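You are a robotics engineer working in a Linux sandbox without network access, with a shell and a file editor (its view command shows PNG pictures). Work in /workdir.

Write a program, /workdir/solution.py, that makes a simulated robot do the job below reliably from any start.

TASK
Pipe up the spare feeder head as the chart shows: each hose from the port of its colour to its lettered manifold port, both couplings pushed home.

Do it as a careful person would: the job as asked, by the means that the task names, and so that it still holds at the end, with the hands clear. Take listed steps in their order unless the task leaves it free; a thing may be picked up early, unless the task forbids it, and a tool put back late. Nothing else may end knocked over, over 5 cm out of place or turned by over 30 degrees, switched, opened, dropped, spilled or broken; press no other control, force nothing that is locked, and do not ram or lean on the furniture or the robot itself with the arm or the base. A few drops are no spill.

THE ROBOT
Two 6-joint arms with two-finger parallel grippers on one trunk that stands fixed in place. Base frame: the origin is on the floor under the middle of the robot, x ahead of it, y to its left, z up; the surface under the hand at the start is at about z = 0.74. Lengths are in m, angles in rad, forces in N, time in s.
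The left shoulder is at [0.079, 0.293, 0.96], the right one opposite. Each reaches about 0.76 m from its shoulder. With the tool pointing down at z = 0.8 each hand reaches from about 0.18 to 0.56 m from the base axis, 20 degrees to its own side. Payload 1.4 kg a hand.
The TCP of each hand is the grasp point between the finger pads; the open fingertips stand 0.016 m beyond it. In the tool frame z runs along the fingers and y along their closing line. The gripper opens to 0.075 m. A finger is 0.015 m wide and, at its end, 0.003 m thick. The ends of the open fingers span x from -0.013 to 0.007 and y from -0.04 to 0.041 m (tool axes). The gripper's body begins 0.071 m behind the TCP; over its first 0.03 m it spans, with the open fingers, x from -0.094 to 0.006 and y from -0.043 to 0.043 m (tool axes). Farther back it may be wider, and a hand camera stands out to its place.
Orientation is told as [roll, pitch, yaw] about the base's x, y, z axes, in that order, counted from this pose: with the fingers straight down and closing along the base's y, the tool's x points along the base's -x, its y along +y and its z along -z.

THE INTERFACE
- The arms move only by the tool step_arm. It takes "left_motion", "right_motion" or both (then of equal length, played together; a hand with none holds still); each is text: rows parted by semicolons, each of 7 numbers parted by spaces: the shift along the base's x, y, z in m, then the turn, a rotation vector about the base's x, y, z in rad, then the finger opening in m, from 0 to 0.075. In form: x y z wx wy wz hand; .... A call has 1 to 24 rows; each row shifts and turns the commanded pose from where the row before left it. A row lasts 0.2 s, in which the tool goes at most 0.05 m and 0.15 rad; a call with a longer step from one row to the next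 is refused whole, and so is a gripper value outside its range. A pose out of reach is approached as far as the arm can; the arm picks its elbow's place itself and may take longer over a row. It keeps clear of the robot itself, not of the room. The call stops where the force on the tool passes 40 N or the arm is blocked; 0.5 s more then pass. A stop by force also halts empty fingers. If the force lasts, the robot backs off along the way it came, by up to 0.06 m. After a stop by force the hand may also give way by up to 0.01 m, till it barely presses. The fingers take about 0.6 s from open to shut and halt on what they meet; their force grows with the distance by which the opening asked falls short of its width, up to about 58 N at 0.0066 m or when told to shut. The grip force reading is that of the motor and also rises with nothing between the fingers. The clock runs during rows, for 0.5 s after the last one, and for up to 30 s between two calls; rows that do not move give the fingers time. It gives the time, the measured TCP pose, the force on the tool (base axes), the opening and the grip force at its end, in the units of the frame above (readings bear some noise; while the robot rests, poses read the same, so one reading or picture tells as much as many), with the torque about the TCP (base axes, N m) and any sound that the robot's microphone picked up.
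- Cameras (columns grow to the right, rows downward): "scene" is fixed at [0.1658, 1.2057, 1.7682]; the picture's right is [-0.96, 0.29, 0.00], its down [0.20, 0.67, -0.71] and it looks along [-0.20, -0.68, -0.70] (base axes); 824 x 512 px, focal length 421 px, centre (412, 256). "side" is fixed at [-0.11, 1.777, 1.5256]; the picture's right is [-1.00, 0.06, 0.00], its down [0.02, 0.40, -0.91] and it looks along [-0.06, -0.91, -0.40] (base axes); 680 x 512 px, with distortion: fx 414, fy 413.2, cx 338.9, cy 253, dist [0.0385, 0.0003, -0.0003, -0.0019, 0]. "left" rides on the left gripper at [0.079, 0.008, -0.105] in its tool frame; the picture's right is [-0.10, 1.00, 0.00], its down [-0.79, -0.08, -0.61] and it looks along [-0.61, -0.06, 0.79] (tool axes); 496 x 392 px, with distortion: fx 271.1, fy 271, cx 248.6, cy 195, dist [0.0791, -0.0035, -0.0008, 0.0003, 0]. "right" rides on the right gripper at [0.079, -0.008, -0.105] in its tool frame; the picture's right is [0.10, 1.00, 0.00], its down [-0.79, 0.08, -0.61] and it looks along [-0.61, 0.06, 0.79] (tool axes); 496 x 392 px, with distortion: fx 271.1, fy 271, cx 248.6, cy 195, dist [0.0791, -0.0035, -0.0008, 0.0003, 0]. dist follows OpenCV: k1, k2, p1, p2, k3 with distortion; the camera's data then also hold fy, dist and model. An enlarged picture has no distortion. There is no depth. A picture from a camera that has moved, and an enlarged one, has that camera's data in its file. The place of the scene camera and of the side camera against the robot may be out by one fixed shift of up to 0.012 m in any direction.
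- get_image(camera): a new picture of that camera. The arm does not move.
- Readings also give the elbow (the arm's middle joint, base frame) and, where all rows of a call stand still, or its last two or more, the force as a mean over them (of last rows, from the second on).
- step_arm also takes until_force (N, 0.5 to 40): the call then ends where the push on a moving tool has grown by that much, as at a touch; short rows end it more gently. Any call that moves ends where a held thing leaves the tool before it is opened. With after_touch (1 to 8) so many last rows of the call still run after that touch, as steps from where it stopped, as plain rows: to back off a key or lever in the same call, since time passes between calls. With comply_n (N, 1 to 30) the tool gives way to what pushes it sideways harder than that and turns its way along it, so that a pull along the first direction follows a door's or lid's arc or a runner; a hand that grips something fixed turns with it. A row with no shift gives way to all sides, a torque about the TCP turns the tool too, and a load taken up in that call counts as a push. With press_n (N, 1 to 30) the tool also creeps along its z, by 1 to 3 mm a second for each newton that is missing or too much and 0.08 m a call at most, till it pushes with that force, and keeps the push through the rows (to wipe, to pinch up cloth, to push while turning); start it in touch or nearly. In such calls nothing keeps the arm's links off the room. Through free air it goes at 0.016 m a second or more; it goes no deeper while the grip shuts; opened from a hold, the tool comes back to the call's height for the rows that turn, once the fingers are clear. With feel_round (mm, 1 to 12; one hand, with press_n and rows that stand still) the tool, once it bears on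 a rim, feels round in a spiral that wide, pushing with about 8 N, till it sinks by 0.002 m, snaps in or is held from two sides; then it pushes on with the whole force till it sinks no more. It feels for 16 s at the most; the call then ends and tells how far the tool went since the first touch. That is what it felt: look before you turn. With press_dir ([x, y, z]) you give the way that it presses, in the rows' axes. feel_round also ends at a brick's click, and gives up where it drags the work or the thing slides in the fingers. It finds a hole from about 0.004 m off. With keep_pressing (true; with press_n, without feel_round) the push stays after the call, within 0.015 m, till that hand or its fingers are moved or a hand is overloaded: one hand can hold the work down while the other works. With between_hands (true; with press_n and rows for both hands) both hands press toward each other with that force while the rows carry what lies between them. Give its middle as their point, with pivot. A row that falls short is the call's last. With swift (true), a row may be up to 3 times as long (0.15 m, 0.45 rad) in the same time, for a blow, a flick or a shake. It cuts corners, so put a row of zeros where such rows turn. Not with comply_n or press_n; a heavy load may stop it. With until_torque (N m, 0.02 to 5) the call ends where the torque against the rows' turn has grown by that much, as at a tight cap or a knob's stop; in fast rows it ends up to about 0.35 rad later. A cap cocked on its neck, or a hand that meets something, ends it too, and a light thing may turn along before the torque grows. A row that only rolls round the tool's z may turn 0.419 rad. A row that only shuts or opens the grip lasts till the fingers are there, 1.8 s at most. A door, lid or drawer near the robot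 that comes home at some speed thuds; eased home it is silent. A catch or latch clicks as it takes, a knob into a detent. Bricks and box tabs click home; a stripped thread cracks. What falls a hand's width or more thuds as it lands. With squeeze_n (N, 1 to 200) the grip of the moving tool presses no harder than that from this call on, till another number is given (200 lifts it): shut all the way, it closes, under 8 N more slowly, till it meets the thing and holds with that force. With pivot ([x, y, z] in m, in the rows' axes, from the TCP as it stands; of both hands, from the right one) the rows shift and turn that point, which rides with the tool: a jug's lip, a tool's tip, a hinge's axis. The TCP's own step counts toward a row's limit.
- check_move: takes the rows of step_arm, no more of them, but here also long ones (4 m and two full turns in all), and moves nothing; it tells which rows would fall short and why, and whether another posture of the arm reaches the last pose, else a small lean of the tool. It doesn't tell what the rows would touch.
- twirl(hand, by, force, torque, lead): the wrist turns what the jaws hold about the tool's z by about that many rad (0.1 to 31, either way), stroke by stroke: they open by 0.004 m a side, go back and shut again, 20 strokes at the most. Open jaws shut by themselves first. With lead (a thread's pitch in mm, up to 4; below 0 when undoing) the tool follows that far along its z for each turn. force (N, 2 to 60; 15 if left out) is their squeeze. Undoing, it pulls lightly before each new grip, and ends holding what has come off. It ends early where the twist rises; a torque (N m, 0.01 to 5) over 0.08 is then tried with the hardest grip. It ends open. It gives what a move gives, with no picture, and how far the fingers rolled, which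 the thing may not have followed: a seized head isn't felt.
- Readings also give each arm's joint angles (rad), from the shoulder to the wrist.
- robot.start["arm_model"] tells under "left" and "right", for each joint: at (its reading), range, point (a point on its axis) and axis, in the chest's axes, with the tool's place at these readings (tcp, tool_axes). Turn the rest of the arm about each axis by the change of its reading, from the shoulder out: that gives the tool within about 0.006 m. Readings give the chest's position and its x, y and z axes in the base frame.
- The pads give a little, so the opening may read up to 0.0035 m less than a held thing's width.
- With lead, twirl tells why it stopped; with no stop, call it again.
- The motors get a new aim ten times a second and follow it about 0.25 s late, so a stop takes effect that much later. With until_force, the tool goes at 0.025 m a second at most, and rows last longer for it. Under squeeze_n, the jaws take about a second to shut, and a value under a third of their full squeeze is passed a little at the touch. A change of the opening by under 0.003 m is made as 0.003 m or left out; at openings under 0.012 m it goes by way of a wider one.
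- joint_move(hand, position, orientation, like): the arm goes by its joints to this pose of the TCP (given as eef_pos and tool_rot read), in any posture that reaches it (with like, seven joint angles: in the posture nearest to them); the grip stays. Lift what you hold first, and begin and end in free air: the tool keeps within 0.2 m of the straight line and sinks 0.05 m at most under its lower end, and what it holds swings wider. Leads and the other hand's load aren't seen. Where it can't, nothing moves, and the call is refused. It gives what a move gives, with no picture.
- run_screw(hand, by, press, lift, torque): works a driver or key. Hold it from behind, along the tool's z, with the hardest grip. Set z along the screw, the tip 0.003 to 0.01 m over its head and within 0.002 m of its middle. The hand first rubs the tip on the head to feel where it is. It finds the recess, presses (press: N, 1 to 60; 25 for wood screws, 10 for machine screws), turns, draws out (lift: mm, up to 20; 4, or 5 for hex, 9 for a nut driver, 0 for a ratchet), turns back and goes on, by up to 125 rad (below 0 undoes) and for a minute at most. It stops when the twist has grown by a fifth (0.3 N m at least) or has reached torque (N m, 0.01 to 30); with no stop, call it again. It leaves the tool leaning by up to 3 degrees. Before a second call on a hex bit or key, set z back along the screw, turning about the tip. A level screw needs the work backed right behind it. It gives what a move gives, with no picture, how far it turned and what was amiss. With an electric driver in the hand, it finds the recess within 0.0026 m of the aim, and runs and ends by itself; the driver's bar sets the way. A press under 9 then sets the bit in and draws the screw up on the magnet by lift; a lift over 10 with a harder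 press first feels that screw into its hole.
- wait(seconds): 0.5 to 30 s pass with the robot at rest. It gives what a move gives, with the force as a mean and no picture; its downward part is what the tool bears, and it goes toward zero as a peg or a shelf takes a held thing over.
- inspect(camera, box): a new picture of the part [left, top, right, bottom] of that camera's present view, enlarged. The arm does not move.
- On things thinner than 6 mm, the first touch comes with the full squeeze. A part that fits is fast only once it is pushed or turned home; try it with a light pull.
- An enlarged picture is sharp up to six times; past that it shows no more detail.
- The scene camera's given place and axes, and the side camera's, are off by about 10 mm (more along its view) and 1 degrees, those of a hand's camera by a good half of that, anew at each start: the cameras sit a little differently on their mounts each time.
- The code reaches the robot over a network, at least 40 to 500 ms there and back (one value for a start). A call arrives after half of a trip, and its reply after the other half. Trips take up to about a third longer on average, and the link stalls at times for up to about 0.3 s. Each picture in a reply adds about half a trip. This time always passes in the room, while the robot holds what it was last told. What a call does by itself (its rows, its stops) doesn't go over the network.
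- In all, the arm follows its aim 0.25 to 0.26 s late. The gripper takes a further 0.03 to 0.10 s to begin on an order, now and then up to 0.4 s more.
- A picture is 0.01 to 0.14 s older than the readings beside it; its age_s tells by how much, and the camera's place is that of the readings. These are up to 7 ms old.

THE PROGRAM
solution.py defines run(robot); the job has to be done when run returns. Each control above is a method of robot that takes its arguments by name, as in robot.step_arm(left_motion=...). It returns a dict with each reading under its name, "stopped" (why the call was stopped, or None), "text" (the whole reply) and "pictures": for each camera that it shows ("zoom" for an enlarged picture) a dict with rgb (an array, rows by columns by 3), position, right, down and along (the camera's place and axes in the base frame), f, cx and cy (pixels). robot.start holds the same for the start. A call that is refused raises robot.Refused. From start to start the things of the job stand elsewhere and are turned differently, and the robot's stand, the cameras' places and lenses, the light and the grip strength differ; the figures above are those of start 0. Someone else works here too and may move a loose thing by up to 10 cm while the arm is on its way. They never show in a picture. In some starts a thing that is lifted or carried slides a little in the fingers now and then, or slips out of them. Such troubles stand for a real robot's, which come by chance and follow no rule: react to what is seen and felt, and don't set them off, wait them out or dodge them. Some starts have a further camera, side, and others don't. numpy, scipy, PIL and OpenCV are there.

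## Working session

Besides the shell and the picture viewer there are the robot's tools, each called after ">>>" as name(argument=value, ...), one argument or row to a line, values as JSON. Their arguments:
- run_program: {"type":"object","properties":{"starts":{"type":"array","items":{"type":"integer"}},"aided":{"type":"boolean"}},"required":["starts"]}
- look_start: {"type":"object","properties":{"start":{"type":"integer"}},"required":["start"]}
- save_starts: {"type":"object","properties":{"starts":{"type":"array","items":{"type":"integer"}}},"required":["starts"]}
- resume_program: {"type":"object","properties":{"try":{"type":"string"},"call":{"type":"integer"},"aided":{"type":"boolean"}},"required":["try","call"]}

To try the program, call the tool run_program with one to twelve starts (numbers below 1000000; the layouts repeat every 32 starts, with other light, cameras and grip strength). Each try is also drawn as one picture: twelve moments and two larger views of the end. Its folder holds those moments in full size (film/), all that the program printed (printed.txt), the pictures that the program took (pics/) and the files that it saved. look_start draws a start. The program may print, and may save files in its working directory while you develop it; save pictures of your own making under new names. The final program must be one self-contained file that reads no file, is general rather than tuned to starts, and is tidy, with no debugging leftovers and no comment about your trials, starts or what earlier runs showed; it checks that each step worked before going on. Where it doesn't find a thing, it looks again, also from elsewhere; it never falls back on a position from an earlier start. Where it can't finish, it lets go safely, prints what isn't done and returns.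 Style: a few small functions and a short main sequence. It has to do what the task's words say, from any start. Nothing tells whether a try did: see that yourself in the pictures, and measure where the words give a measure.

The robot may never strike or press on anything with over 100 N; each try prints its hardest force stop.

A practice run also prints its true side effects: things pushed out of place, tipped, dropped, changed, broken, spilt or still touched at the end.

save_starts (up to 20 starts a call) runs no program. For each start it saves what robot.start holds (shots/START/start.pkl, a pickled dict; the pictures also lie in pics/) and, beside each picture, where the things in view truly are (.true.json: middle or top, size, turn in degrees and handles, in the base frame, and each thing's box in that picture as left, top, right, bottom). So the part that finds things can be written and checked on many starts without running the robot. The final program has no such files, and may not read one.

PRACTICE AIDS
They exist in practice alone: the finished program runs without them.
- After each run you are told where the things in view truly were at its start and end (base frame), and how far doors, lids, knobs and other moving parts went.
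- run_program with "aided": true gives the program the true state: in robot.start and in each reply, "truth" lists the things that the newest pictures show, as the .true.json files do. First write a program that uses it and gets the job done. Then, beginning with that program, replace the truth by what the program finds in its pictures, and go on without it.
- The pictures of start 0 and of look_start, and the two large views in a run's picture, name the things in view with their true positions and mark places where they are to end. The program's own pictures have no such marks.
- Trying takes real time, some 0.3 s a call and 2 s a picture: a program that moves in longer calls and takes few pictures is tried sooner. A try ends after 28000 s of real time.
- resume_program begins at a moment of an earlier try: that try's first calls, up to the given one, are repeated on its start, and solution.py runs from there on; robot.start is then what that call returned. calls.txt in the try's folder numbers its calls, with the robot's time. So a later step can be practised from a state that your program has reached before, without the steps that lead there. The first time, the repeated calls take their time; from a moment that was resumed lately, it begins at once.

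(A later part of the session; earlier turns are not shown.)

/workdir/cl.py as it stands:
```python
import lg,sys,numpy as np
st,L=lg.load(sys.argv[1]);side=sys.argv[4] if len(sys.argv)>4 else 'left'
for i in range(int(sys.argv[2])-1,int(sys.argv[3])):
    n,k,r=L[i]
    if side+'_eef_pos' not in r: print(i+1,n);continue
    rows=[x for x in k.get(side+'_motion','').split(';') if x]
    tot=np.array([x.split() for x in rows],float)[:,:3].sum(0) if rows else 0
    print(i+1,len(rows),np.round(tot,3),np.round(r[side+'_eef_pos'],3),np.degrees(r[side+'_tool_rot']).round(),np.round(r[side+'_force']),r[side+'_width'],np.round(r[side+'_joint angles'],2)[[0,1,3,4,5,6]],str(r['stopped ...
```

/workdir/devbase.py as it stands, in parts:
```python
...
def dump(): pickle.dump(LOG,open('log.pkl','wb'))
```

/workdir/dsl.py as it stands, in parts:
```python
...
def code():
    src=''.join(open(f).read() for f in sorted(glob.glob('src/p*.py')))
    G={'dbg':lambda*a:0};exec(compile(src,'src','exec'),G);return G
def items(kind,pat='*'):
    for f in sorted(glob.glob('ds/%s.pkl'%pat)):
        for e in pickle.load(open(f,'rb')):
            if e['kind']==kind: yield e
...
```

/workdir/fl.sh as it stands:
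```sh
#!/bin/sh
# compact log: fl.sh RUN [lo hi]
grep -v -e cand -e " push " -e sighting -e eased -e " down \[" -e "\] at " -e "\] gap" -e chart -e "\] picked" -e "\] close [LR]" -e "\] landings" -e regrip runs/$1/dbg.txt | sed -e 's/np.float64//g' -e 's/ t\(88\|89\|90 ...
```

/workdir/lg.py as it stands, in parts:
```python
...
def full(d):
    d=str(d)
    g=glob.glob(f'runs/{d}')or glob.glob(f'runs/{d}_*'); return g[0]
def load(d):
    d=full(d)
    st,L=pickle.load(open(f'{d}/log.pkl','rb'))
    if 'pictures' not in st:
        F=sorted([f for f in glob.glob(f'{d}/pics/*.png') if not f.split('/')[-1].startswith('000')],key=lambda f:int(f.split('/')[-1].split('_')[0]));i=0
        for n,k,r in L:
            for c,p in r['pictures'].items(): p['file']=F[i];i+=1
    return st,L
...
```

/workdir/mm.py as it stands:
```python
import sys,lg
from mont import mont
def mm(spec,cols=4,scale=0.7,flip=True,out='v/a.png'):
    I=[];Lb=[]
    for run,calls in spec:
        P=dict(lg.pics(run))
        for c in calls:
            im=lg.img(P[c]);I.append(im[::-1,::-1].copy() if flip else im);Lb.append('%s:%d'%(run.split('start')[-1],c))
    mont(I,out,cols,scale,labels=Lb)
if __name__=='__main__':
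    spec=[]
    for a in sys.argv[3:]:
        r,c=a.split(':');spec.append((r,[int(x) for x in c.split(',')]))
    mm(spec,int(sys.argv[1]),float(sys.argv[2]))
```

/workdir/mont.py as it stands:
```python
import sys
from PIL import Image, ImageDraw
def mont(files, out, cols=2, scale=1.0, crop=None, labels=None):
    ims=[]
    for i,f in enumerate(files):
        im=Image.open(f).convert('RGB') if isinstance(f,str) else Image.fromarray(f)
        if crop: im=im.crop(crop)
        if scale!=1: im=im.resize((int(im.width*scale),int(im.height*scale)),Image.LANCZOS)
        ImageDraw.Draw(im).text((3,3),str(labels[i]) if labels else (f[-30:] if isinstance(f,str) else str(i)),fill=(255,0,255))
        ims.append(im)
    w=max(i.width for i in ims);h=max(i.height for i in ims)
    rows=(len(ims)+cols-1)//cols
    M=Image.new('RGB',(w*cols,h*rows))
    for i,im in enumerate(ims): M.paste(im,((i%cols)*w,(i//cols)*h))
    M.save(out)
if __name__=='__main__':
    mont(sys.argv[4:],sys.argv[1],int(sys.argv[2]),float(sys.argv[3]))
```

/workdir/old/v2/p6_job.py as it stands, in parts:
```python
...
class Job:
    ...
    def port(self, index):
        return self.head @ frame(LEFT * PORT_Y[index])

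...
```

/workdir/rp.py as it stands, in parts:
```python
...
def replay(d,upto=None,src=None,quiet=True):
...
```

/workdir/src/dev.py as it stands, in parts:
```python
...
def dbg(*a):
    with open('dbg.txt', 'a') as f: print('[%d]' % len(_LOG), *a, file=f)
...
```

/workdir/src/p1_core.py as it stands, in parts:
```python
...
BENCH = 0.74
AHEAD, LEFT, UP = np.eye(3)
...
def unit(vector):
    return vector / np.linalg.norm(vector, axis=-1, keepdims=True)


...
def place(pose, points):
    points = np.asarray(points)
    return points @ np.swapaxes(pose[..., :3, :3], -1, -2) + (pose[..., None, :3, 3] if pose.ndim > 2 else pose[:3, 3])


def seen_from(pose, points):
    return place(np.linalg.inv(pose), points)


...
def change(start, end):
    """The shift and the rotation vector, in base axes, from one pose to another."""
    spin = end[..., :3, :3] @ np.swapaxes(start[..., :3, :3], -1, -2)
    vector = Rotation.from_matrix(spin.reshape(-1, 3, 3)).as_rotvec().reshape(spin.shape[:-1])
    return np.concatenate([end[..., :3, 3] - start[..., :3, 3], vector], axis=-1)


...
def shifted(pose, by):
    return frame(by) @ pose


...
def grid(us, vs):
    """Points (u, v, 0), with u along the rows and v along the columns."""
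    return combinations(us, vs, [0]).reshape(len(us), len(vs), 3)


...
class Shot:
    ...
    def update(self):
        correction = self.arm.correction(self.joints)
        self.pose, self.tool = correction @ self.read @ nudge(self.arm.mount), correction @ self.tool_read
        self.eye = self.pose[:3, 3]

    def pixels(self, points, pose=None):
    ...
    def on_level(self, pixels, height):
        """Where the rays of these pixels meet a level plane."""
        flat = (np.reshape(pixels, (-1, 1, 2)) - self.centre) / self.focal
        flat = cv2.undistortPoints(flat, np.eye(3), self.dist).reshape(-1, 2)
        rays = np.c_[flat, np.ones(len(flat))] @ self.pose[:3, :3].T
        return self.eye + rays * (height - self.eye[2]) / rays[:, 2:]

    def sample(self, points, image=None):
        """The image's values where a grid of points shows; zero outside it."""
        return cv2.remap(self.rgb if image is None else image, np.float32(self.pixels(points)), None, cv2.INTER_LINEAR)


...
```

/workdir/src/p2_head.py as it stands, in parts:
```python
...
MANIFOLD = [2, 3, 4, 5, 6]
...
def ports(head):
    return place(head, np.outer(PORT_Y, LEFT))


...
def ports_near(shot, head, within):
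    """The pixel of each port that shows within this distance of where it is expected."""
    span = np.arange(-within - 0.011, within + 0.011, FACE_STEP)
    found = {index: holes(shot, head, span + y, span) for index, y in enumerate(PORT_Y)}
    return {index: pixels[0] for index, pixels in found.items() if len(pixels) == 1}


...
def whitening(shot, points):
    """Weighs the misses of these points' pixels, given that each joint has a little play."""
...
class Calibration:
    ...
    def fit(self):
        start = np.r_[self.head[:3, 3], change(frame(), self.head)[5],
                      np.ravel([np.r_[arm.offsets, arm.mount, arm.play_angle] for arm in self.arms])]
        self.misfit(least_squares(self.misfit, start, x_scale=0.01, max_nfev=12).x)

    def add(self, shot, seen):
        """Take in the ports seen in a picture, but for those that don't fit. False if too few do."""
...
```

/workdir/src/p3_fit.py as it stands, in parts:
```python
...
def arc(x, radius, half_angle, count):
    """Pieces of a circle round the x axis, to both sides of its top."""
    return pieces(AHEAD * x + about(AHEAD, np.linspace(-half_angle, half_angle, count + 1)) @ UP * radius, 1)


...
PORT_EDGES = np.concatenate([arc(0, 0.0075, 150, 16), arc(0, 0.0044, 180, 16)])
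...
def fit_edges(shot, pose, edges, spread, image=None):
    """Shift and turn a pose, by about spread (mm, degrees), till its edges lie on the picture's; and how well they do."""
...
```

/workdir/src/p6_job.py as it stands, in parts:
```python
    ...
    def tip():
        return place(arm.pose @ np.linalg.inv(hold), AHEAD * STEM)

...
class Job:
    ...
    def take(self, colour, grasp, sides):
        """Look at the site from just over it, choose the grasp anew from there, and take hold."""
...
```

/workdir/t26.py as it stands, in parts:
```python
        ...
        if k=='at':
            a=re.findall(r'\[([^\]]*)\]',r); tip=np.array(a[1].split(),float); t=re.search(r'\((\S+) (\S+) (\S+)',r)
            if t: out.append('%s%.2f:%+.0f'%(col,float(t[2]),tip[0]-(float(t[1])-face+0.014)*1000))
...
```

```bash
cd /workdir && cat rp.py lg.py; cat mkds.py; cat dsl.py; cat snap.py; cat /tmp/ds0.txt; ls -la ds | tail -20; ps aux | grep mkds | head -3
```

```text
"""offline replay: runs solution code against a log; keeps all Shots by call number"""
import pickle,numpy as np,cv2,glob,os,sys
from lg import full
from mont import mont
np.set_printoptions(precision=4,suppress=True,linewidth=200)
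class End(BaseException): pass
def replay(d,upto=None,src=None,quiet=True):
    d=full(d);st,L=pickle.load(open(d+'/log.pkl','rb'))
    code=open(src or d+'/solution.py').read()
    code=code[:code.index('# ================= DEV ONLY')]
    G={};log=[];last={}
    def un(y):
        x=dict(y);x['pictures']={c:{**p,'rgb':cv2.imdecode(np.frombuffer(p['png'],np.uint8),1)} for c,p in y.get('pictures',{}).items()};return x
    class R:
        start=un(st)
        class Refused(Exception): pass
        def __getattr__(s,n):
            def call(**k):
                if len(log)>=(upto or len(L)): raise End()
                e=L[len(log)]
                if e[0]!=n: print('diverged',len(log)+1,e[0],n); raise End()
                log.append(e);x=un(e[2]);last.update(x);return x
            return call
    import pickle as _pk
    G.update(desc=lambda *a:"",tru=lambda *a:"",tip_truth=lambda *a:"",dbg=(lambda *a:None) if quiet else (lambda *a:print('[%d]'%len(log),*a)),_LAST=last,_LOG=log,_pk=_pk)
    exec(compile(code,d+'/solution.py','exec'),G)
    S={};keep={}
    for cname in ('Calibration','Job'):
        if cname in G:
            def wrap(cname=cname,old=G[cname].__init__):
                def init(s,*a,**k): keep[cname]=s;old(s,*a,**k)
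                return init
            G[cname].__init__=wrap()
    old=G['Shot'].__init__
    def init(s,*a,**k): old(s,*a,**k);S[len(log)]=s if not os.environ.get("LEAN") else None;s.truth=log[-1][2].get('truth');s.width=s.arm.width
    G['Shot'].__init__=init
    try: G['run'](R())
    except End: pass
    except Exception as e: print('replay exception',repr(e))
    G['Shot'].__init__=old
    return G,S,keep,L
import pickle,glob,json,types,numpy as np,cv2
from mont import mont
np.set_printoptions(precision=4,suppress=True,linewidth=200)
def full(d):
    d=str(d)
    g=glob.glob(f'runs/{d}')or glob.glob(f'runs/{d}_*'); return g[0]
def load(d):
    d=full(d)
    st,L=pickle.load(open(f'{d}/log.pkl','rb'))
    if 'pictures' not in st:
        F=sorted([f for f in glob.glob(f'{d}/pics/*.png') if not f.split('/')[-1].startswith('000')],key=lambda f:int(f.split('/')[-1].split('_')[0]));i=0
        for n,k,r in L:
            for c,p in r['pictures'].items(): p['file']=F[i];i+=1
    return st,L
def img(p): return cv2.imread(p['file'])[...,::-1].copy() if 'file' in p else cv2.imdecode(np.frombuffer(p['png'],np.uint8),1)
def pics(d,lo=0,hi=10**6):
    return [(i+1,p) for i,(n,k,r) in enumerate(load(d)[1]) for p in r['pictures'].values() if lo<=i+1<=hi]
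def show(d,lo=0,hi=10**6,cols=4,scale=1,only=None,out='v/a.png'):
    P=[p for p in pics(d,lo,hi) if only is None or p[0] in only];mont([img(f) for i,f in P],out,cols,scale,labels=[i for i,f in P])
def shots(d,G,cal=None):
    "yield (call number, Shot, reply) ; G = namespace with Arm, Shot"
    st,L=load(d);rb=types.SimpleNamespace(start=st);A={h:G['Arm'](rb,h) for h in ('left','right')}
    if cal:
        for a,(o,m) in zip(A.values(),cal): a.offsets,a.mount=o,m
    for i,(n,k,r) in enumerate(L):
        if 'left_eef_pos' in r:
            for a in A.values(): a.take(r)
        for p in r['pictures'].values():
            if k.get('camera') in A:
                s=G['Shot'](A[k['camera']],{**p,'rgb':img(p)});s.width=A[k['camera']].width
                yield i+1,s,r
if __name__=='__main__':
    import sys
    a=sys.argv
    show(a[1],int(a[2]),int(a[3]),int(a[4]) if len(a)>4 else 4,float(a[5]) if len(a)>5 else 0.8)
"""dataset of bench pictures and in-hand zooms from runs"""
from rp import *
import builtins,sys
def pack(s):
    return dict(png=cv2.imencode('.png',np.uint8(s.rgb))[1].tobytes(),focal=s.focal,centre=s.centre,dist=s.dist,pose=s.pose,tool=s.tool,width=s.width,tint=s.arm.tint,side=s.arm.side,truth=s.truth)
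for run in sys.argv[1:]:
    d=full(run);code=open(d+'/solution.py').read();out=[]
    code=code.replace("    def see(self, shot):\n","    def see(self, shot):\n        _keep('see',len(_LOG),shot,head=self.head,plugged=set(self.plugged))\n",1)
    code=code.replace("        coupling, fit = fit_edges(shot, shot.tool @","        _keep('sight',len(_LOG),shot,port=port,hold=hold)\n        coupling, fit = fit_edges(shot, shot.tool @",1)
    code=code.replace("        image = 6 * share(colour, shot.rgb / bench_colour(self.bench.shot))","        _keep('gap',len(_LOG),shot,port=port,colour=colour,index=index,bench=bench_colour(self.bench.shot))\n        image = 6 * share(colour, shot.rgb / bench_colour(self.bench.shot))",1)
    builtins._keep=lambda kind,n,s,**k:out.append(dict(kind=kind,n=n,run=run,**pack(s),**k))
    f='/tmp/s_%d.py'%os.getpid();open(f,'w').write(code)
    replay(run,None,f)
    pickle.dump(out,open('ds/%s.pkl'%run,'wb'));print(run,len(out),flush=True)
import pickle,glob,types,numpy as np,cv2,os,subprocess
from mont import mont
np.set_printoptions(precision=3,suppress=True,linewidth=200)
def code():
    src=''.join(open(f).read() for f in sorted(glob.glob('src/p*.py')))
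    G={'dbg':lambda*a:0};exec(compile(src,'src','exec'),G);return G
def items(kind,pat='*'):
    for f in sorted(glob.glob('ds/%s.pkl'%pat)):
        for e in pickle.load(open(f,'rb')):
            if e['kind']==kind: yield e
def shot(G,e):
    s=G['Shot'].__new__(G['Shot']);s.rgb=cv2.imdecode(np.frombuffer(e['png'],np.uint8),1).astype(np.float32)
    for k in ('focal','centre','dist','pose','tool','width'): setattr(s,k,e[k])
    s.eye=s.pose[:3,3];s.arm=types.SimpleNamespace(tint=e['tint'],side=e['side']);return s
def draw(s,pose,edges,G,im=None,col=(255,0,255),k=2):
    if im is None: im=cv2.resize(np.uint8(s.rgb),None,fx=k,fy=k)
    for a,b in s.pixels(G['place'](pose,edges))*k+(k-1)/2: cv2.line(im,tuple(np.int32(a*16)),tuple(np.int32(b*16)),col,1,cv2.LINE_AA,4)
    return im
"""replay a run, keep a copy of the bench after each see()"""
from rp import *
import copy as cp
def benches(run,calls,src=None):
    import rp
    out={}
    d=full(run);code=open(src or d+'/solution.py').read()
    code=code.replace("        self.sort_out()\n\n    def sort_out","        self.sort_out()\n        _keepb(self,len(_LOG))\n\n    def sort_out",1)
    open('/tmp/s_%d.py'%os.getpid(),'w').write(code)
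    import builtins
    def kb(b,n):
        if n in calls:
            c=cp.copy(b);c.image=b.image.copy();c.known=b.known.copy();c.plugged=set(b.plugged);out[n]=c
    builtins._keepb=kb
    G,S,keep,L=replay(run,max(calls)+1,'/tmp/s_%d.py'%os.getpid())
    return G,out,S,keep
028_start0 70
028_start3 77
028_start8 67
028_start15 48
total 261548
drwxr-xr-x  2 agent agent     4096 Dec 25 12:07 .
drwxr-xr-x 10 agent agent     4096 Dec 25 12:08 ..
-rw-r--r--  1 agent agent 38221447 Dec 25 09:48 027_start0.pkl
-rw-r--r--  1 agent agent 27147205 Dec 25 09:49 027_start14.pkl
-rw-r--r--  1 agent agent 49874955 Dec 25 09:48 027_start19.pkl
-rw-r--r--  1 agent agent 24948337 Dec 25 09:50 027_start2.pkl
-rw-r--r--  1 agent agent 18220392 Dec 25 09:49 027_start5.pkl
-rw-r--r--  1 agent agent 36055081 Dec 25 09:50 027_start8.pkl
-rw-r--r--  1 agent agent 17767667 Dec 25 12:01 028_start0.pkl
-rw-r--r--  1 agent agent 14765327 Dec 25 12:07 028_start15.pkl
-rw-r--r--  1 agent agent 19324970 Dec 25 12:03 028_start3.pkl
-rw-r--r--  1 agent agent 21456907 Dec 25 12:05 028_start8.pkl
-rw-r--r--  1 agent agent       69 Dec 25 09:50 a.txt
agent     7566  0.0  0.0   4320  2680 ?        S    12:08   0:00 grep mkds
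```

```bash
cd /workdir && pkill -f mkds.py; sleep 0.5; pkill -f mkds.py; sleep 0.5; pkill -f mkds.py; cat > lite.py <<'E'
"""calibration of a run (cached), and its shots made with the present source"""
import pickle,os,re,types,numpy as np,cv2,lg,dsl,rp
from mont import mont
def events(run):
    for l in open(lg.full(run)+'/dbg.txt'):
        m=re.match(r'\[(\d+)\] (\w+)(.*)',l)
        if m: yield int(m[1]),m[2],m[3]
def calib(run):
    f='ds/cal_%s.pkl'%run
    if not os.path.exists(f):
        n=next(n for n,k,r in events(run) if k=='chart')
        G,S,keep,L=rp.replay(run,n)
        j=keep['Job'];pickle.dump((j.head,[(a.offsets,a.mount,a.play_angle,a.tint) for a in j.arms],j.pairs),open(f,'wb'))
    return pickle.load(open(f,'rb'))
class Run:
    def __init__(s,run,G=None):
        s.G=G=G or dsl.code();s.name=run;s.head,cal,s.pairs=calib(run);s.st,s.L=lg.load(run);s.ev=list(events(run))
        rb=types.SimpleNamespace(start=s.st);s.arms=[G['Arm'](rb,h) for h in('left','right')]
        for a,c in zip(s.arms,cal): a.offsets,a.mount,a.play_angle,a.tint=c
        s.ports=s.head@G['frame'](np.outer(G['PORT_Y'],G['LEFT']))
    def at(s,n):
        r=next(e[2] for e in s.L[n-1::-1] if 'left_eef_pos' in e[2])
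        for a in s.arms: a.take(r)
    def shot(s,n):
        s.at(n);_,k,r=s.L[n-1];p=list(r['pictures'].values())[0]
        sh=s.G['Shot'](s.arms[k['camera']=='right'],{**p,'rgb':lg.img(p)});sh.truth=r.get('truth');return sh
if __name__=='__main__':
    import sys
    for r in sys.argv[1:]: calib(r)
E
ps aux | grep -c mkds; (for s in 0 1 3 7 8 14; do python lite.py 028_start$s; done) & (for s in 15 18 19 22 26 30; do python lite.py 028_start$s; done); wait; ls ds | grep cal
```

```text
1
cal_028_start0.pkl
cal_028_start1.pkl
cal_028_start14.pkl
cal_028_start15.pkl
cal_028_start18.pkl
cal_028_start19.pkl
cal_028_start22.pkl
cal_028_start26.pkl
cal_028_start3.pkl
cal_028_start30.pkl
cal_028_start7.pkl
cal_028_start8.pkl
```

```bash
cd /workdir && cat > t27.py <<'E'
from lite import *
import sys
G=dsl.code();globals().update({k:v for k,v in G.items() if k[0]!='_' and k not in('run',)})
out=[]
for st in sys.argv[1:]:
    R=Run('028_start'+st,G);face=0.517 if st=='26' else 0.467;seen=set()
    for n,k,r in R.ev:
        if k=='sight': ns=n
        if k=='at':
            a=re.findall(r'\[([^\]]*)\]',r); tip=np.array(a[1].split(),float); t=re.search(r'\((\S+) (\S+) (\S+)',r)
            if not t: continue
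            err=tip[0]-(float(t[1])-face+0.014)*1000
            sh=R.shot(ns);i=np.argmin(abs(R.ports[:,1,3]-sh.tool[1,3]))
            if i in seen or abs(err)>12: continue
            seen.add(i);port=R.ports[i]
            s0,f0=fit_edges(sh,port,PORT_EDGES,[0,2,2,0,0,0])
            # scale along the ray
            ray=unit(s0[:3,3]-sh.eye);ray=ray/(ray@port[:3,0]);res=[]
            for E in (arc(0,0.0075,150,16),arc(0,0.0044,180,16),arc(0,0.011 if i in MANIFOLD else 0.015,110,16)):
                ds=np.arange(-14,15,2)/1000
                fs=[fit_edges(sh,shifted(s0,ray*d),E,[0,.3,.3,0,0,0])[1] for d in ds]
                res.append(ds[np.argmax(gaussian_filter1d(fs,1))]*1000)
            print(st,ns,i,'err %.1f'%err,'ring yz',(change(port,s0)[1:3]*1000).round(1),'dx',res,flush=True)
E
(python t27.py 15 0 > /tmp/a.txt &  python t27.py 1 3 > /tmp/b.txt; wait); cat /tmp/a.txt /tmp/b.txt | sed 's/np.float64//g'
```

```text
15 81 2 err -6.0 ring yz [ 0.6 -1.9] dx [(-6.0), (-8.0), (0.0)]
15 128 7 err -0.9 ring yz [-0.   1.9] dx [(14.0), (0.0), (14.0)]
15 253 5 err -4.0 ring yz [ 0.6 -0.1] dx [(-2.0), (-6.0), (14.0)]
15 303 1 err -7.2 ring yz [-0.4 -2.4] dx [(-6.0), (-6.0), (-2.0)]
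0 101 7 err -0.8 ring yz [-0.4  0.1] dx [(0.0), (0.0), (6.0)]
0 127 2 err -3.0 ring yz [ 0.9 -1.7] dx [(-4.0), (-4.0), (14.0)]
0 234 5 err -1.6 ring yz [-0.7 -0.8] dx [(-2.0), (-2.0), (0.0)]
0 311 1 err -4.3 ring yz [ 0.9 -1.7] dx [(0.0), (-2.0), (14.0)]
0 401 3 err -3.7 ring yz [ 0.5 -1.5] dx [(-2.0), (-4.0), (0.0)]
0 426 0 err -6.9 ring yz [ 0.2 -1.5] dx [(2.0), (-2.0), (14.0)]
0 581 4 err -2.3 ring yz [ 0.3 -1.1] dx [(-2.0), (-4.0), (8.0)]
0 620 9 err -1.8 ring yz [-0.6  1.6] dx [(2.0), (0.0), (14.0)]
0 696 6 err -1.2 ring yz [-0.3  0.1] dx [(-2.0), (-2.0), (10.0)]
1 63 7 err -1.7 ring yz [-0.3  0.3] dx [(-2.0), (-4.0), (8.0)]
1 90 2 err -0.5 ring yz [ 0.3 -0.9] dx [(0.0), (-4.0), (-10.0)]
1 188 5 err -2.2 ring yz [ 0.1 -0.5] dx [(0.0), (-4.0), (0.0)]
1 241 1 err 0.0 ring yz [-0.4 -0.8] dx [(4.0), (8.0), (8.0)]
1 314 3 err -1.0 ring yz [ 0.7 -0.8] dx [(4.0), (-6.0), (2.0)]
1 343 0 err 0.7 ring yz [ 0.4 -0.6] dx [(2.0), (0.0), (4.0)]
1 395 4 err -0.4 ring yz [ 0.3 -0.6] dx [(0.0), (-4.0), (4.0)]
1 437 9 err -2.4 ring yz [-0.7  1.1] dx [(-2.0), (-4.0), (6.0)]
1 482 6 err -1.5 ring yz [-0.  -0.2] dx [(0.0), (-6.0), (-6.0)]
1 510 8 err -2.4 ring yz [-1.1  0.4] dx [(-4.0), (-4.0), (10.0)]
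3 77 2 err -3.7 ring yz [ 0.2 -1.4] dx [(0.0), (-8.0), (6.0)]
3 152 7 err -5.8 ring yz [-1.4  1.6] dx [(-2.0), (6.0), (4.0)]
3 518 5 err 1.1 ring yz [-0.5  0.3] dx [(-2.0), (-6.0), (0.0)]
3 643 3 err -4.1 ring yz [-0.1 -1.2] dx [(-2.0), (-8.0), (-4.0)]
3 679 0 err -6.2 ring yz [-0.6 -2.2] dx [(-2.0), (-6.0), (4.0)]
```

```bash
cd /workdir && cat > t28.py <<'E'
from lite import *
import sys,copy
for st in sys.argv[1:]:
    run='028_start'+st
    n=next(n for n,k,r in events(run) if k=='chart')
    G,S,keep,L=rp.replay(run,n);globals().update({k:v for k,v in G.items() if k[0]!='_' and k not in('run',)})
    cal=keep['Calibration'];R=Run(run,G);R.arms=cal.arms
    face=0.517 if st=='26' else 0.467;ats=[];seen=set()
    for n,k,r in R.ev:
        if k=='sight': ns=n
        if k=='at':
            a=re.findall(r'\[([^\]]*)\]',r); tip=np.array(a[1].split(),float); t=re.search(r'\((\S+) (\S+) (\S+)',r)
            if not t: continue
            err=tip[0]-(float(t[1])-face+0.014)*1000
            sh=R.shot(ns);i=np.argmin(abs(R.ports[:,1,3]-sh.tool[1,3]))
            if i in seen or abs(err)>12: continue
            seen.add(i);ring=fit_edges(sh,R.ports[i],PORT_EDGES,[0,2,2,0,0,0])[0]
            ats.append((i,err,sh,seen_from(sh.pose,place(sh.tool,[0,0,0])+AHEAD*.03),sh.pixels(ring[:3,3])))
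    ats.sort(key=lambda a:a[0])
    def xs():
        for a in ats: a[2].update()
        return np.array([seen_from(cal.head,place(a[2].pose,a[3]))[0]*1000 for a in ats])
    x0=xs();e0=np.array([a[1] for a in ats]);print(st,[a[0] for a in ats]);print(' old',e0.round())
    print('  off',np.degrees(cal.arms[0].offsets).round(1),(cal.arms[0].mount*[1e3,1e3,1e3,57,57,57]).round(1))
    c=0;ys=[]
    for n,k,r in R.ev:
        if k=='close' and R.L[n-1][1].get('camera')=='left':
            sh=R.shot(n);p=seen_from(cal.head,sh.tool[:3,3])
            if -0.2<p[0]<-0.08 and abs(p[1])<.25 and all(abs(p[1]-y)>.1 for y in ys):
                f=ports_near(sh,cal.head,0.012)
                if len(f)>=4 and cal.add(sh,f): ys.append(p[1]);print('  add',n,p.round(2),list(f),(e0+xs()-x0).round())
    for a in ats:
        sh=a[2];ind=[a[0]];cal.sightings.append((sh,ind,a[4][None],whitening(sh,ports(cal.head)[ind])))
    cal.fit();print('  rings',(e0+xs()-x0).round())
    print('  off',np.degrees(cal.arms[0].offsets).round(1),(cal.arms[0].mount*[1e3,1e3,1e3,57,57,57]).round(1),flush=True)
E
(python t28.py 15 0 26 > /tmp/a.txt 2>&1 &  python t28.py 1 3 8 > /tmp/b.txt 2>&1; wait); cat /tmp/a.txt /tmp/b.txt | sed 's/np.int64//g'
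```

```text
15 [(1), (2), (5), (7)]
 old [-7. -6. -4. -1.]
  off [ 0.6  0.1  0.2  1.   1.  -0.4] [ 4.3 -0.4  6.4  0.3 -0.   0.4]
  add 540 [-0.14  0.17  0.07] [3, 4, 5, 6] [-6. -5. -3. -0.]
  rings [-6. -5. -3. -0.]
  off [ 0.4  0.3 -0.1  1.3  0.5 -0.6] [ 3.3 -0.4  6.3  0.3  0.4  0.5]
0 [(0), (1), (2), (3), (4), (5), (6), (7), (9)]
 old [-7. -4. -3. -4. -2. -2. -1. -1. -2.]
  off [-0.9  0.8 -0.9  3.4 -2.1  1.7] [-6.3  3.  -4.6 -0.8  0.   0.3]
  add 91 [-0.16  0.15  0.07] [0, 3, 7, 8] [-7. -4. -3. -4. -2. -2. -1. -1. -2.]
  add 120 [-0.12 -0.03  0.07] [2, 3, 4, 5, 6] [-6. -4. -2. -3. -2. -1. -1. -1. -2.]
  rings [-6. -3. -2. -3. -2. -1. -1. -0. -2.]
  off [-1.1  0.9 -1.   3.4 -2.4  1.5] [-7.1  2.9 -4.7 -0.8  0.3  0.4]
26 [(0), (1), (2), (3), (4), (6), (8), (9)]
 old [-4. -4. -5. -3. -2. -1. -0. -1.]
  off [ 2.8 -0.3 -0.1 -3.1  0.9 -0.6] [ 1.5 -2.8  4.4 -0.1 -0.2  0.2]
  add 104 [-0.15 -0.03  0.07] [1, 2, 4, 5, 6] [-5. -5. -5. -4. -3. -2. -0. -1.]
  add 298 [-0.18  0.2   0.07] [0, 3, 4, 6] [-5. -5. -5. -4. -3. -2. -0. -1.]
  rings [-5. -5. -5. -4. -3. -2. -1. -1.]
  off [ 3.   0.  -0.4 -3.2  1.  -0.5] [ 1.8 -3.2  4.4 -0.3 -0.4  0.1]
1 [(0), (1), (2), (3), (4), (5), (6), (7), (8), (9)]
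 old [ 1.  0. -0. -1. -0. -2. -1. -2. -2. -2.]
  off [ 0.8  0.1 -0.2  0.8  1.5 -0.9] [-1.6  0.1 14.6  0.2  0.4 -0.1]
  add 83 [-0.13 -0.01  0.08] [0, 1, 2, 4, 5] [ 1. -0. -0. -1. -0. -2. -1. -1. -2. -2.]
  rings [ 1.  0. -0. -1. -0. -2. -1. -1. -2. -2.]
  off [ 0.7  0.1 -0.2  0.9  1.3 -1. ] [-2.1  0.2 14.6  0.2  0.6 -0.1]
3 [(0), (2), (3), (5), (7)]
 old [-6. -4. -4.  1. -6.]
  off [ 1.5 -0.2  0.3 -2.3  0.5 -2.9] [  0.2   2.6 -10.7  -0.4   0.3   0.1]
  add 202 [-0.14  0.13  0.07] [2, 3, 4, 5, 6] [-5. -3. -3.  2. -6.]
  add 238 [-0.12 -0.05  0.07] [2, 4, 6, 7, 8] [-5. -3. -3.  2. -5.]
  rings [-5. -3. -3.  2. -5.]
  off [ 1.5 -0.3  0.3 -2.3  0.6 -2.7] [  0.3   3.1 -10.7  -0.2   0.3   0.1]
8 [(0), (1), (2), (4), (5), (6), (7), (9)]
 old [-6. -2. -4. -3. -3. -2. -1.  0.]
  off [ 0.2 -0.4  0.3 -3.4 -1.3 -4.6] [-0.6  8.6 -4.7 -0.4 -0.1 -0.1]
  add 84 [-0.14 -0.03  0.07] [2, 3, 5, 6] [-5. -2. -4. -2. -3. -2. -1. -0.]
  rings [-5. -1. -3. -2. -3. -3. -2. -1.]
  off [ 0.3 -0.3  0.3 -3.3 -1.2 -4.4] [-0.5  8.3 -4.8 -0.5 -0.1 -0.1]
```

```bash
cd /workdir && cat > t29.py <<'E'
import re,glob,sys,numpy as np
for d in sorted(glob.glob('runs/%s_start*'%sys.argv[1])):
    face=0.517 if d.endswith('26') else 0.467;tr=None
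    for l in open(d+'/dbg.txt'):
        m=re.match(r'\[(\d+)\] (\w+)(.*)',l)
        if not m: continue
        n,k,r=m.groups()
        if k=='sight': h=np.array(re.search(r'\[(.*)\]',r)[1].split(),float)
        if k=='at':
            a=re.findall(r'\[([^\]]*)\]',r); tip=np.array(a[1].split(),float); t=re.search(r'\((\S+) (\S+) (\S+)',r)
            e=tip[0]-(float(t[1])-face+0.014)*1000 if t else 0
            tr=['%s:%s y%.2f e%+.0f z%.0f x%.0f p%.0f|'%(d.split('start')[1],n,float(t[2]) if t else 0,e,float(t[3])*1000-780 if t else 0,h[0],h[4])]
        if k=='push' and tr:
            tr.append('%s:%.0f'%(r.split()[0],float(re.search(r'depth (\S+)',r)[1])-e));ok='True' in r
        if k=='eased' and tr:
            if (not ok) if len(sys.argv)<3 else ok: print(*tr,'*' if ok else '')
            tr=None
E
python t29.py 028 | grep -v "^15:[3-6]"; echo; python t29.py 028 ok | awk 'NR%4==0'
```

```text
0:428 y0.36 e-7 z-6 x6 p-16| 0:-0 3:-0 6:-0 9:0 
0:438 y0.35 e-4 z-3 x3 p-16| 0:-4 3:-1 3:0 6:-0 9:0 
0:449 y0.35 e-6 z-7 x5 p-17| 0:-2 3:-0 3:0 6:-0 9:0 
0:460 y0.35 e-6 z-4 x4 p-17| 0:-2 0:-1 3:-1 6:-1 9:-1 
0:471 y0.35 e-5 z-1 x4 p-16| 0:-3 3:-0 3:-0 6:-0 9:-0 
0:482 y0.35 e-5 z-7 x3 p-16| 0:-2 3:0 3:0 6:0 9:0 
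0:505 y0.36 e-5 z-2 x6 p-1| 0:0 3:0 6:0 9:0 
14:267 y0.36 e-1 z1 x3 p-0| 0:-0 3:1 6:1 9:2 
14:346 y-0.06 e-3 z-2 x3 p-0| 0:1 0:1 3:1 6:1 9:1 
15:83 y0.26 e-6 z-4 x6 p-0| 0:0 3:0 6:0 9:0 
15:255 y0.13 e-4 z0 x6 p0| 0:2 3:3 6:4 9:5 
19:347 y0.35 e-0 z1 x0 p-1| 0:-0 0:-0 3:-0 6:-0 9:-0 
19:358 y0.35 e-1 z1 x0 p-1| 0:-1 0:0 3:0 6:0 9:0 
22:446 y-0.06 e-2 z-1 x4 p0| 0:0 0:1 3:1 6:1 9:1 
26:113 y0.36 e-5 z0 x-0 p-1| 0:2 3:4 3:4 6:5 9:5 
26:194 y0.41 e-4 z-2 x2 p-0| 0:0 3:1 6:1 9:3 
3:154 y0.04 e-6 z0 x-2 p4| 0:1 3:1 6:1 9:1 
3:164 y0.04 e-7 z0 x-1 p4| 0:1 3:2 6:2 9:2 
3:174 y0.03 e-4 z-1 x-5 p-7| 0:1 3:1 6:1 9:1 
3:184 y0.04 e-6 z-3 x-3 p-3| 0:2 3:2 6:2 9:2 
3:408 y0.29 e-39 z33 x1 p0| 0:35 3:35 6:37 6:38 9:40 
3:520 y0.13 e+1 z-1 x-1 p-12| 0:-2 0:1 0:1 3:2 6:2 9:3 12:3 15:3 19:4 23:5 27:-1 
3:645 y0.22 e-4 z-2 x7 p0| 0:0 3:0 6:0 9:0 
3:681 y0.36 e-6 z0 x2 p-0| 0:2 3:4 6:5 9:7 9:8 12:9 
8:188 y0.31 e-2 z0 x5 p-2| 0:0 3:2 3:3 6:3 9:4 12:8 12:9 15:9 19:9 23:9 27:1 
8:219 y0.31 e-5 z0 x-1 p-1| 0:2 3:4 6:4 9:5 
8:229 y0.31 e-5 z1 x-1 p-0| 0:2 3:2 6:3 9:4 
8:239 y0.31 e-5 z-3 x-2 p0| 0:0 3:0 6:0 9:0 
8:359 y0.36 e-6 z-1 x7 p-0| 0:1 3:1 6:2 9:4 
8:492 y0.36 e-6 z-2 x1 p-0| 0:0 3:0 6:0 9:1 
8:502 y0.36 e-5 z0 x0 p1| 0:2 3:4 3:4 6:5 9:8 9:9 12:10 15:10 19:10 23:11 27:7 

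0:287 y0.13 e-1 z-1 x5 p-0| 0:-0 0:0 3:2 3:3 6:4 9:7 9:8 12:9 15:9 19:13 *
0:583 y0.17 e-2 z-2 x2 p1| 0:1 0:1 3:2 6:4 6:5 9:8 9:9 12:9 15:10 19:10 23:14 *
1:190 y0.13 e-2 z0 x4 p-2| 0:2 3:2 6:4 6:4 9:8 9:9 12:9 15:10 19:10 23:14 *
1:397 y0.17 e-0 z-1 x7 p0| 0:-1 0:1 0:1 3:2 6:4 6:5 9:7 9:8 12:9 15:9 19:14 *
1:637 y0.03 e-1 z1 x-0 p-0| 0:-0 0:1 0:2 3:4 3:4 6:4 9:7 9:8 12:9 15:9 19:9 23:14 *
14:208 y0.31 e-2 z0 x3 p-0| 0:0 3:2 3:2 6:4 6:4 9:8 9:9 9:9 12:10 15:10 19:14 *
14:357 y-0.06 e-3 z0 x4 p-0| 0:0 3:3 3:3 6:4 9:8 9:9 12:10 15:10 19:14 *
15:130 y0.03 e-1 z0 x1 p1| 0:0 0:2 3:4 3:4 6:5 9:8 9:9 12:10 15:10 19:11 23:14 *
18:123 y0.03 e-0 z-2 x0 p1| 0:-1 0:0 3:2 3:3 6:4 9:8 9:9 12:9 15:10 19:10 23:14 *
18:500 y0.36 e-2 z-1 x6 p-15| 0:1 0:1 3:2 6:4 6:5 6:7 6:8 9:8 12:9 15:11 15:12 *
19:81 y0.26 e-0 z0 x2 p1| 0:-1 0:1 0:2 3:3 3:4 6:4 9:7 9:9 12:9 15:10 19:10 23:14 *
19:321 y0.22 e+0 z1 x2 p2| 0:-2 3:1 3:3 3:4 6:5 9:8 9:9 12:9 15:10 19:14 *
19:556 y-0.06 e-1 z2 x5 p-13| 0:0 3:1 6:3 6:4 9:5 12:8 12:9 15:10 19:14 *
22:103 y0.03 e-3 z-1 x4 p-0| 0:1 3:4 3:4 6:5 9:8 9:9 12:10 15:10 19:11 23:15 *
22:376 y0.36 e-4 z-1 x4 p0| 0:1 3:2 6:3 9:8 9:9 12:10 15:10 19:14 *
22:543 y-0.01 e-2 z-1 x2 p-0| 0:1 3:2 3:4 6:4 9:8 9:8 12:9 15:10 19:10 23:14 *
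26:204 y0.41 e-4 z0 x2 p1| 0:2 3:3 6:4 9:8 9:8 12:9 15:10 19:10 23:14 *
26:423 y0.04 e-1 z-1 x3 p-0| 0:-1 0:2 0:2 3:4 6:5 9:9 9:9 12:10 15:10 19:14 *
3:250 y0.03 e-1 z-1 x2 p0| 0:0 3:2 3:3 6:4 9:7 9:8 12:9 15:9 19:9 23:13 *
3:463 y0.29 e-40 z33 x1 p-0| 0:36 3:36 6:38 6:40 9:43 9:44 12:45 15:45 19:45 23:49 *
30:125 y0.13 e-2 z-1 x2 p-4| 0:1 3:3 3:4 6:4 9:7 9:8 12:8 15:9 19:13 *
30:268 y0.32 e-2 z0 x5 p5| 0:1 3:3 3:4 6:5 9:8 9:9 12:9 15:10 19:10 23:14 *
30:504 y0.04 e-3 z-1 x2 p-0| 0:2 0:2 3:3 6:4 9:8 9:9 12:10 15:10 19:10 23:14 *
7:111 y0.26 e-2 z0 x-0 p-1| 0:1 0:1 3:2 6:3 6:5 9:7 9:8 12:9 15:10 19:14 *
7:312 y0.36 e-4 z-2 x3 p-0| 0:1 3:1 6:4 6:5 9:8 9:9 12:9 15:9 19:13 *
7:455 y-0.01 e-2 z-1 x5 p-1| 0:0 3:4 3:5 6:6 9:9 9:10 12:10 15:11 19:15 *
8:249 y0.31 e-6 z-1 x-0 p-0| 0:1 3:3 3:4 6:8 6:8 9:9 12:10 15:10 19:11 23:14 *
8:650 y0.08 e-2 z-1 x0 p-4| 0:2 0:2 3:4 6:5 9:8 9:9 12:9 15:10 19:14 *
```

```bash
cd /workdir && cat > t30.py <<'E'
from lite import *
import sys
G=dsl.code();globals().update({k:v for k,v in G.items() if k[0]!='_' and k not in('run',)})
I=[];Lb=[]
for spec in sys.argv[1:]:
    st,ns=spec.split(':');R=Run(st if '_' in st else '028_start'+st,G)
    for n in map(int,ns.split(',')):
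        sh=R.shot(n);c=seen_from(R.head,sh.on_level(np.array([[248.,140]]),BENCH))[0]
        P=place(R.head,grid(np.arange(0.03,-0.21,-0.0007),np.arange(c[1]+0.13,c[1]-0.13,-0.0007))+[0,0,-0.034])
        I.append(np.uint8(sh.sample(P)));Lb.append('%s:%d'%(st,n))
mont(I,'v/a.png',5,0.8,labels=Lb)
E
python t30.py 0:599,252 1:413,205,500 7:372,216 8:567,664 14:335,186,401 18:618 19:614 22:419,517 26:397 30:482,549 15:566
```

```text
(no output)
```

View /workdir/v/a.png

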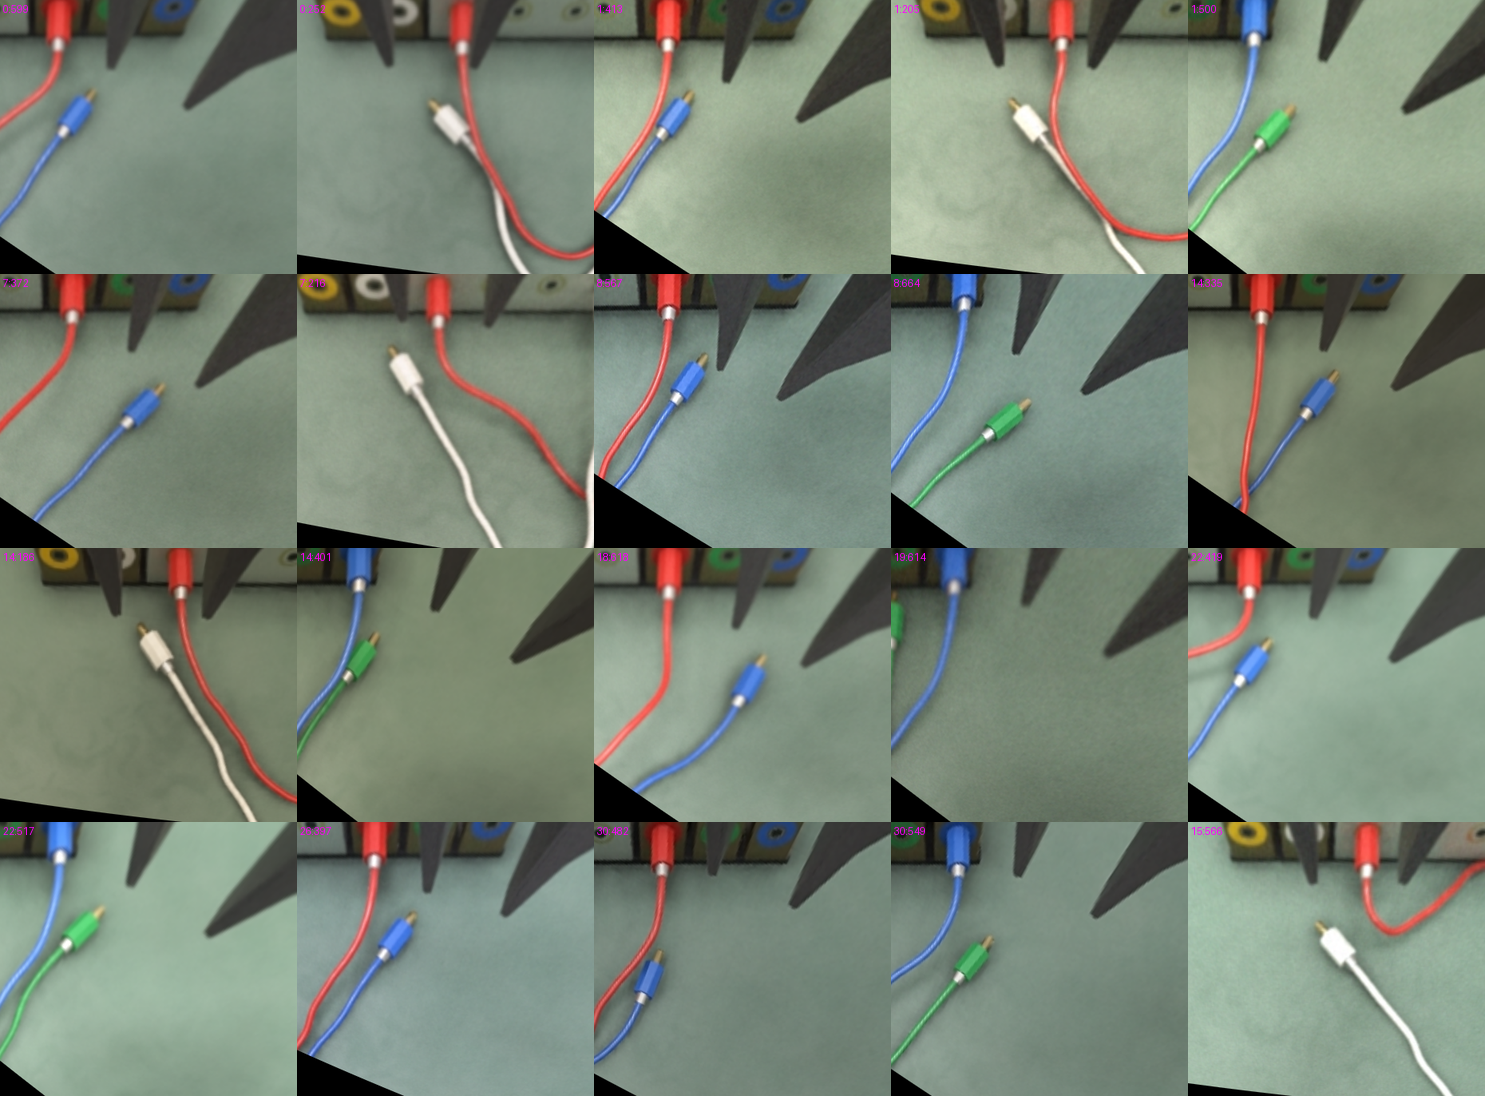

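```bash
cd /workdir && ./fl.sh 028_start15 60 130; python cl.py 028_start15 113 118; echo; ./fl.sh 028_start18 355 437;  python cl.py 028_start18 418 423; echo; ./fl.sh 028_start0 170 200; echo; ./fl.sh 028_start8 365 385; ./fl.sh 028_start1 595 630
```

```text
[63] set down True .0043 None (.376 .391 9 h91) (.400 .360 9 h74 t93)
[67] find red L c.65 s.025 [.368 .407] h-86 -1 PLUG (.375 .389 9 h94) (.400 .359 8 h74)
[74] spread .75 [.3825 .0808]
[81] sight fit .66 hold [6.2 3 .9 -19.3 -.3 1.3]
[91] sight fit .66 hold [6.4 3.1 .9 -18.7 -.4 1.1]
[107] find red L c1.06 s.072 [.397 .302] h38 -1 (.467 .263 40 h-180) (.456 .299 8 h156)
[113] spot [-.1 .01 -.03] -16.0 .0
[114] set down True .0049 None (.467 .263 40 h-180) (.366 .200 17 h118 t56)
[118] find red L c.00 s.025 [.38 .321] h17 -1 PLUG (.467 .263 40 h-180) (.401 .330 9 h-162)
[128] sight fit .69 hold [1.2 -.2 -1.1 -1 .7 .3]
113 2 [0. 0. 0.] [0.398 0.306 0.758] [ -1. -30.  44.] [-1. -1.  2.] 0.0051 [ 0.08  0.44  2.34 -0.02  1.94  0.76]  
114 20 [-0.089 -0.106  0.006] [0.313 0.212 0.788] [ -2. -30.  -5.] [ 0.  0. -0.] 0.0049 [ 0.36  0.07  2.69 -0.13  1.66  0.23]  
115 2 [0. 0. 0.] [0.312 0.211 0.789] [ -2. -30.  -5.] [ 1.  0. -0.] 0.0241 [ 0.36  0.07  2.69 -0.14  1.67  0.23]  
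116 7 [-0.    0.    0.07] [0.312 0.211 0.789] [ -2. -30.  -5.] [ 1.  0. -0.] 0.0241 [ 0.36  0.07  2.69 -0.14  1.67  0.23]  
117 12 [-0.039  0.009  0.186] [0.274 0.221 0.975] [ -1.  -1. -10.] [-1.  0.  0.] 0.0241 [ 0.32 -0.03  1.87  1.27  1.55  0.14]  thud
118 get_image

[371] find yellow L c1.02 s.072 [.373 .334] h-65 -1 (.398 .274 29 h-68 t86) (.467 .358 40 h0)
[378] bad width .0 None
[382] find yellow L c1.70 s.025 [.376 .282] h-94 -1 PLUG (.381 .270 24 h-94 t84) (.467 .358 40 h0)
[393] sight fit .45 hold [7.8 2.6 -8.3 -2.1 -8 1.5]
[393] spot [-.12 .12 -.03] -15.0 1.04
[394] set down True .0161 None (.314 .310 25 h-18 t82) (.467 .358 40 h-1)
[398] find yellow None (.394 .247 11 h-54 t72) (.467 .358 40 h-1)
[400] find yellow L c1.25 s.054 [.363 .281] h-61 -1 (.394 .247 11 h-54 t72) (.467 .358 40 h-1)
[406] spot [-.16 .09 -.03] -75.0 1.14
[407] set down True .0045 None (.313 .269 17 h-77 t79) (.467 .358 40 h-1)
[411] find yellow L c1.00 s.054 [.302 .306] h-98 -1 (.308 .267 18 h-92 t79) (.467 .358 40 h-1)
[417] spot [-.12 .04 -.03] -15.0 1.33
[419] set down True .0042 None (.349 .219 17 h-16 t79) (.467 .358 40 h-1)
[423] find yellow L c1.00 s.072 [.331 .264] h-82 -1 (.356 .209 18 h-67 t74) (.467 .358 40 h-1)
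[429] spot [-.12 .12 -.03] -15.0 1.44
[430] set down True .0038 None (.330 .268 42 h1 t74) (.467 .358 40 h-1)
[436] unplugged .016 None stopped in row 11 (left hand): the force on the tool passed its limit at 40 N (the readings are from after the stop); the co
[436] spot [-.02 .28 -.03] -15.0 .17
[437] set down False .0 stopped in row 3 (left hand): the force on the tool passed its limit at 40 N (the readings are from (.323 .224 15 h-82 t86) (.
418 24 [ 0.003 -0.076  0.007] [0.308 0.228 0.766] [  1. -17. -15.] [ 0. -0.  1.] 0.0042 [0.29 0.26 2.51 0.08 1.59 0.02]  
419 3 [ 0.001  0.    -0.003] [0.309 0.228 0.762] [  1. -17. -15.] [ 0.  0. -1.] 0.0042 [0.29 0.28 2.51 0.06 1.59 0.02]  
420 2 [0. 0. 0.] [0.31  0.228 0.762] [  1. -17. -15.] [-1.  0. -0.] 0.0244 [0.29 0.28 2.51 0.06 1.59 0.02]  
421 7 [ 0.   -0.    0.07] [0.311 0.229 0.83 ] [  1. -17. -15.] [-0. -1. -2.] 0.0244 [0.28 0.04 2.41 0.4  1.59 0.02]  
422 10 [-0.041  0.006  0.142] [0.269 0.236 0.97 ] [ -0.  -2. -10.] [-1.  0. -0.] 0.0242 [ 0.28 -0.06  1.92  1.25  1.57  0.11]  thud
423 get_image

[175] sight fit .57 hold [8.7 -0 -1.5 -.3 -.1 .8]
[175] spot [-.14 -.35 -.03] -6.0 .29
[179] set down True .016 None (.553 -.035 54 h-3 t76) (.326 -.154 13 h-61)
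[183] find white R c1.10 s.054 [.393 -.206] h118 +1 (.551 -.036 44 h31 t58) (.260 -.102 217 h-75 t93)
[187] close None
[191] find white L c1.07 s.090 [.383 -.022] h-49 +1 (.553 -.032 62 h167 t87) (.462 .164 9 h-123)
[197] spot [-.08 -.38 -.03] -45.0 .25

[367] sight fit .70 hold [7 .5 -1.9 -1.8 -.4 .1]
[367] spot [-.05 .28 -.03] -1.0 .02
[371] set down True .016 None (.407 .226 11 h179 t78) (.414 .449 17 h0)
[375] find yellow L c.14 s.025 [.451 .38 ] h52 +1 PLUG (.402 .232 12 h170 t72) (.357 .445 227 h-110 t106)
[377] close None
[379] find yellow L c.00 s.025 [.402 .375] h50 -1 PLUG (.407 .233 11 h-165 t74) (.398 .393 8 h-127)
[385] spread 1.0 [.39 .1549]
[595] find red None (.467 .263 40 h0) (.454 .054 8 h-23)
[597] find red None (.467 .263 40 h0) (.454 .054 8 h-23)
[599] find red L c1.47 s.072 [.395 .075] h-14 +1 (.467 .263 40 h0) (.454 .054 8 h-23)
[607] spot [-.14 .03 -.03] .0 .99
[609] set down False .0 None (.467 .263 40 h0) (.457 .049 10 h-38 t94)
[613] find red None (.467 .263 40 h0) (.455 .058 9 h-28)
[615] find red L c1.48 s.072 [.395 .083] h-31 +1 (.467 .263 40 h0) (.455 .058 9 h-28)
[621] spot [-.14 -.07 -.03] -3.0 4.17
[622] set down True .0053 None (.467 .263 40 h0) (.372 .085 40 h-26 t85)
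[626] find red L c.42 s.025 [.373 .092] h-30 +1 PLUG (.467 .263 40 h0) (.391 .085 8 h-31)
```

```bash
cd /workdir && python mm.py 4 0.75 028_start15:107,109,118 028_start18:412,414,423 028_start0:183,185,187 028_start8:375,377 028_start1:600
```

```text
Traceback (most recent call last):
  File "/workdir/mm.py", line 14, in <module>
    mm(spec,int(sys.argv[1]),float(sys.argv[2]))
    ~~^^^^^^^^^^^^^^^^^^^^^^^^^^^^^^^^^^^^^^^^^^
  File "/workdir/mm.py", line 8, in mm
    im=lg.img(P[c]);I.append(im[::-1,::-1].copy() if flip else im);Lb.append('%s:%d'%(run.split('start')[-1],c))
              ~^^^
KeyError: 412
```

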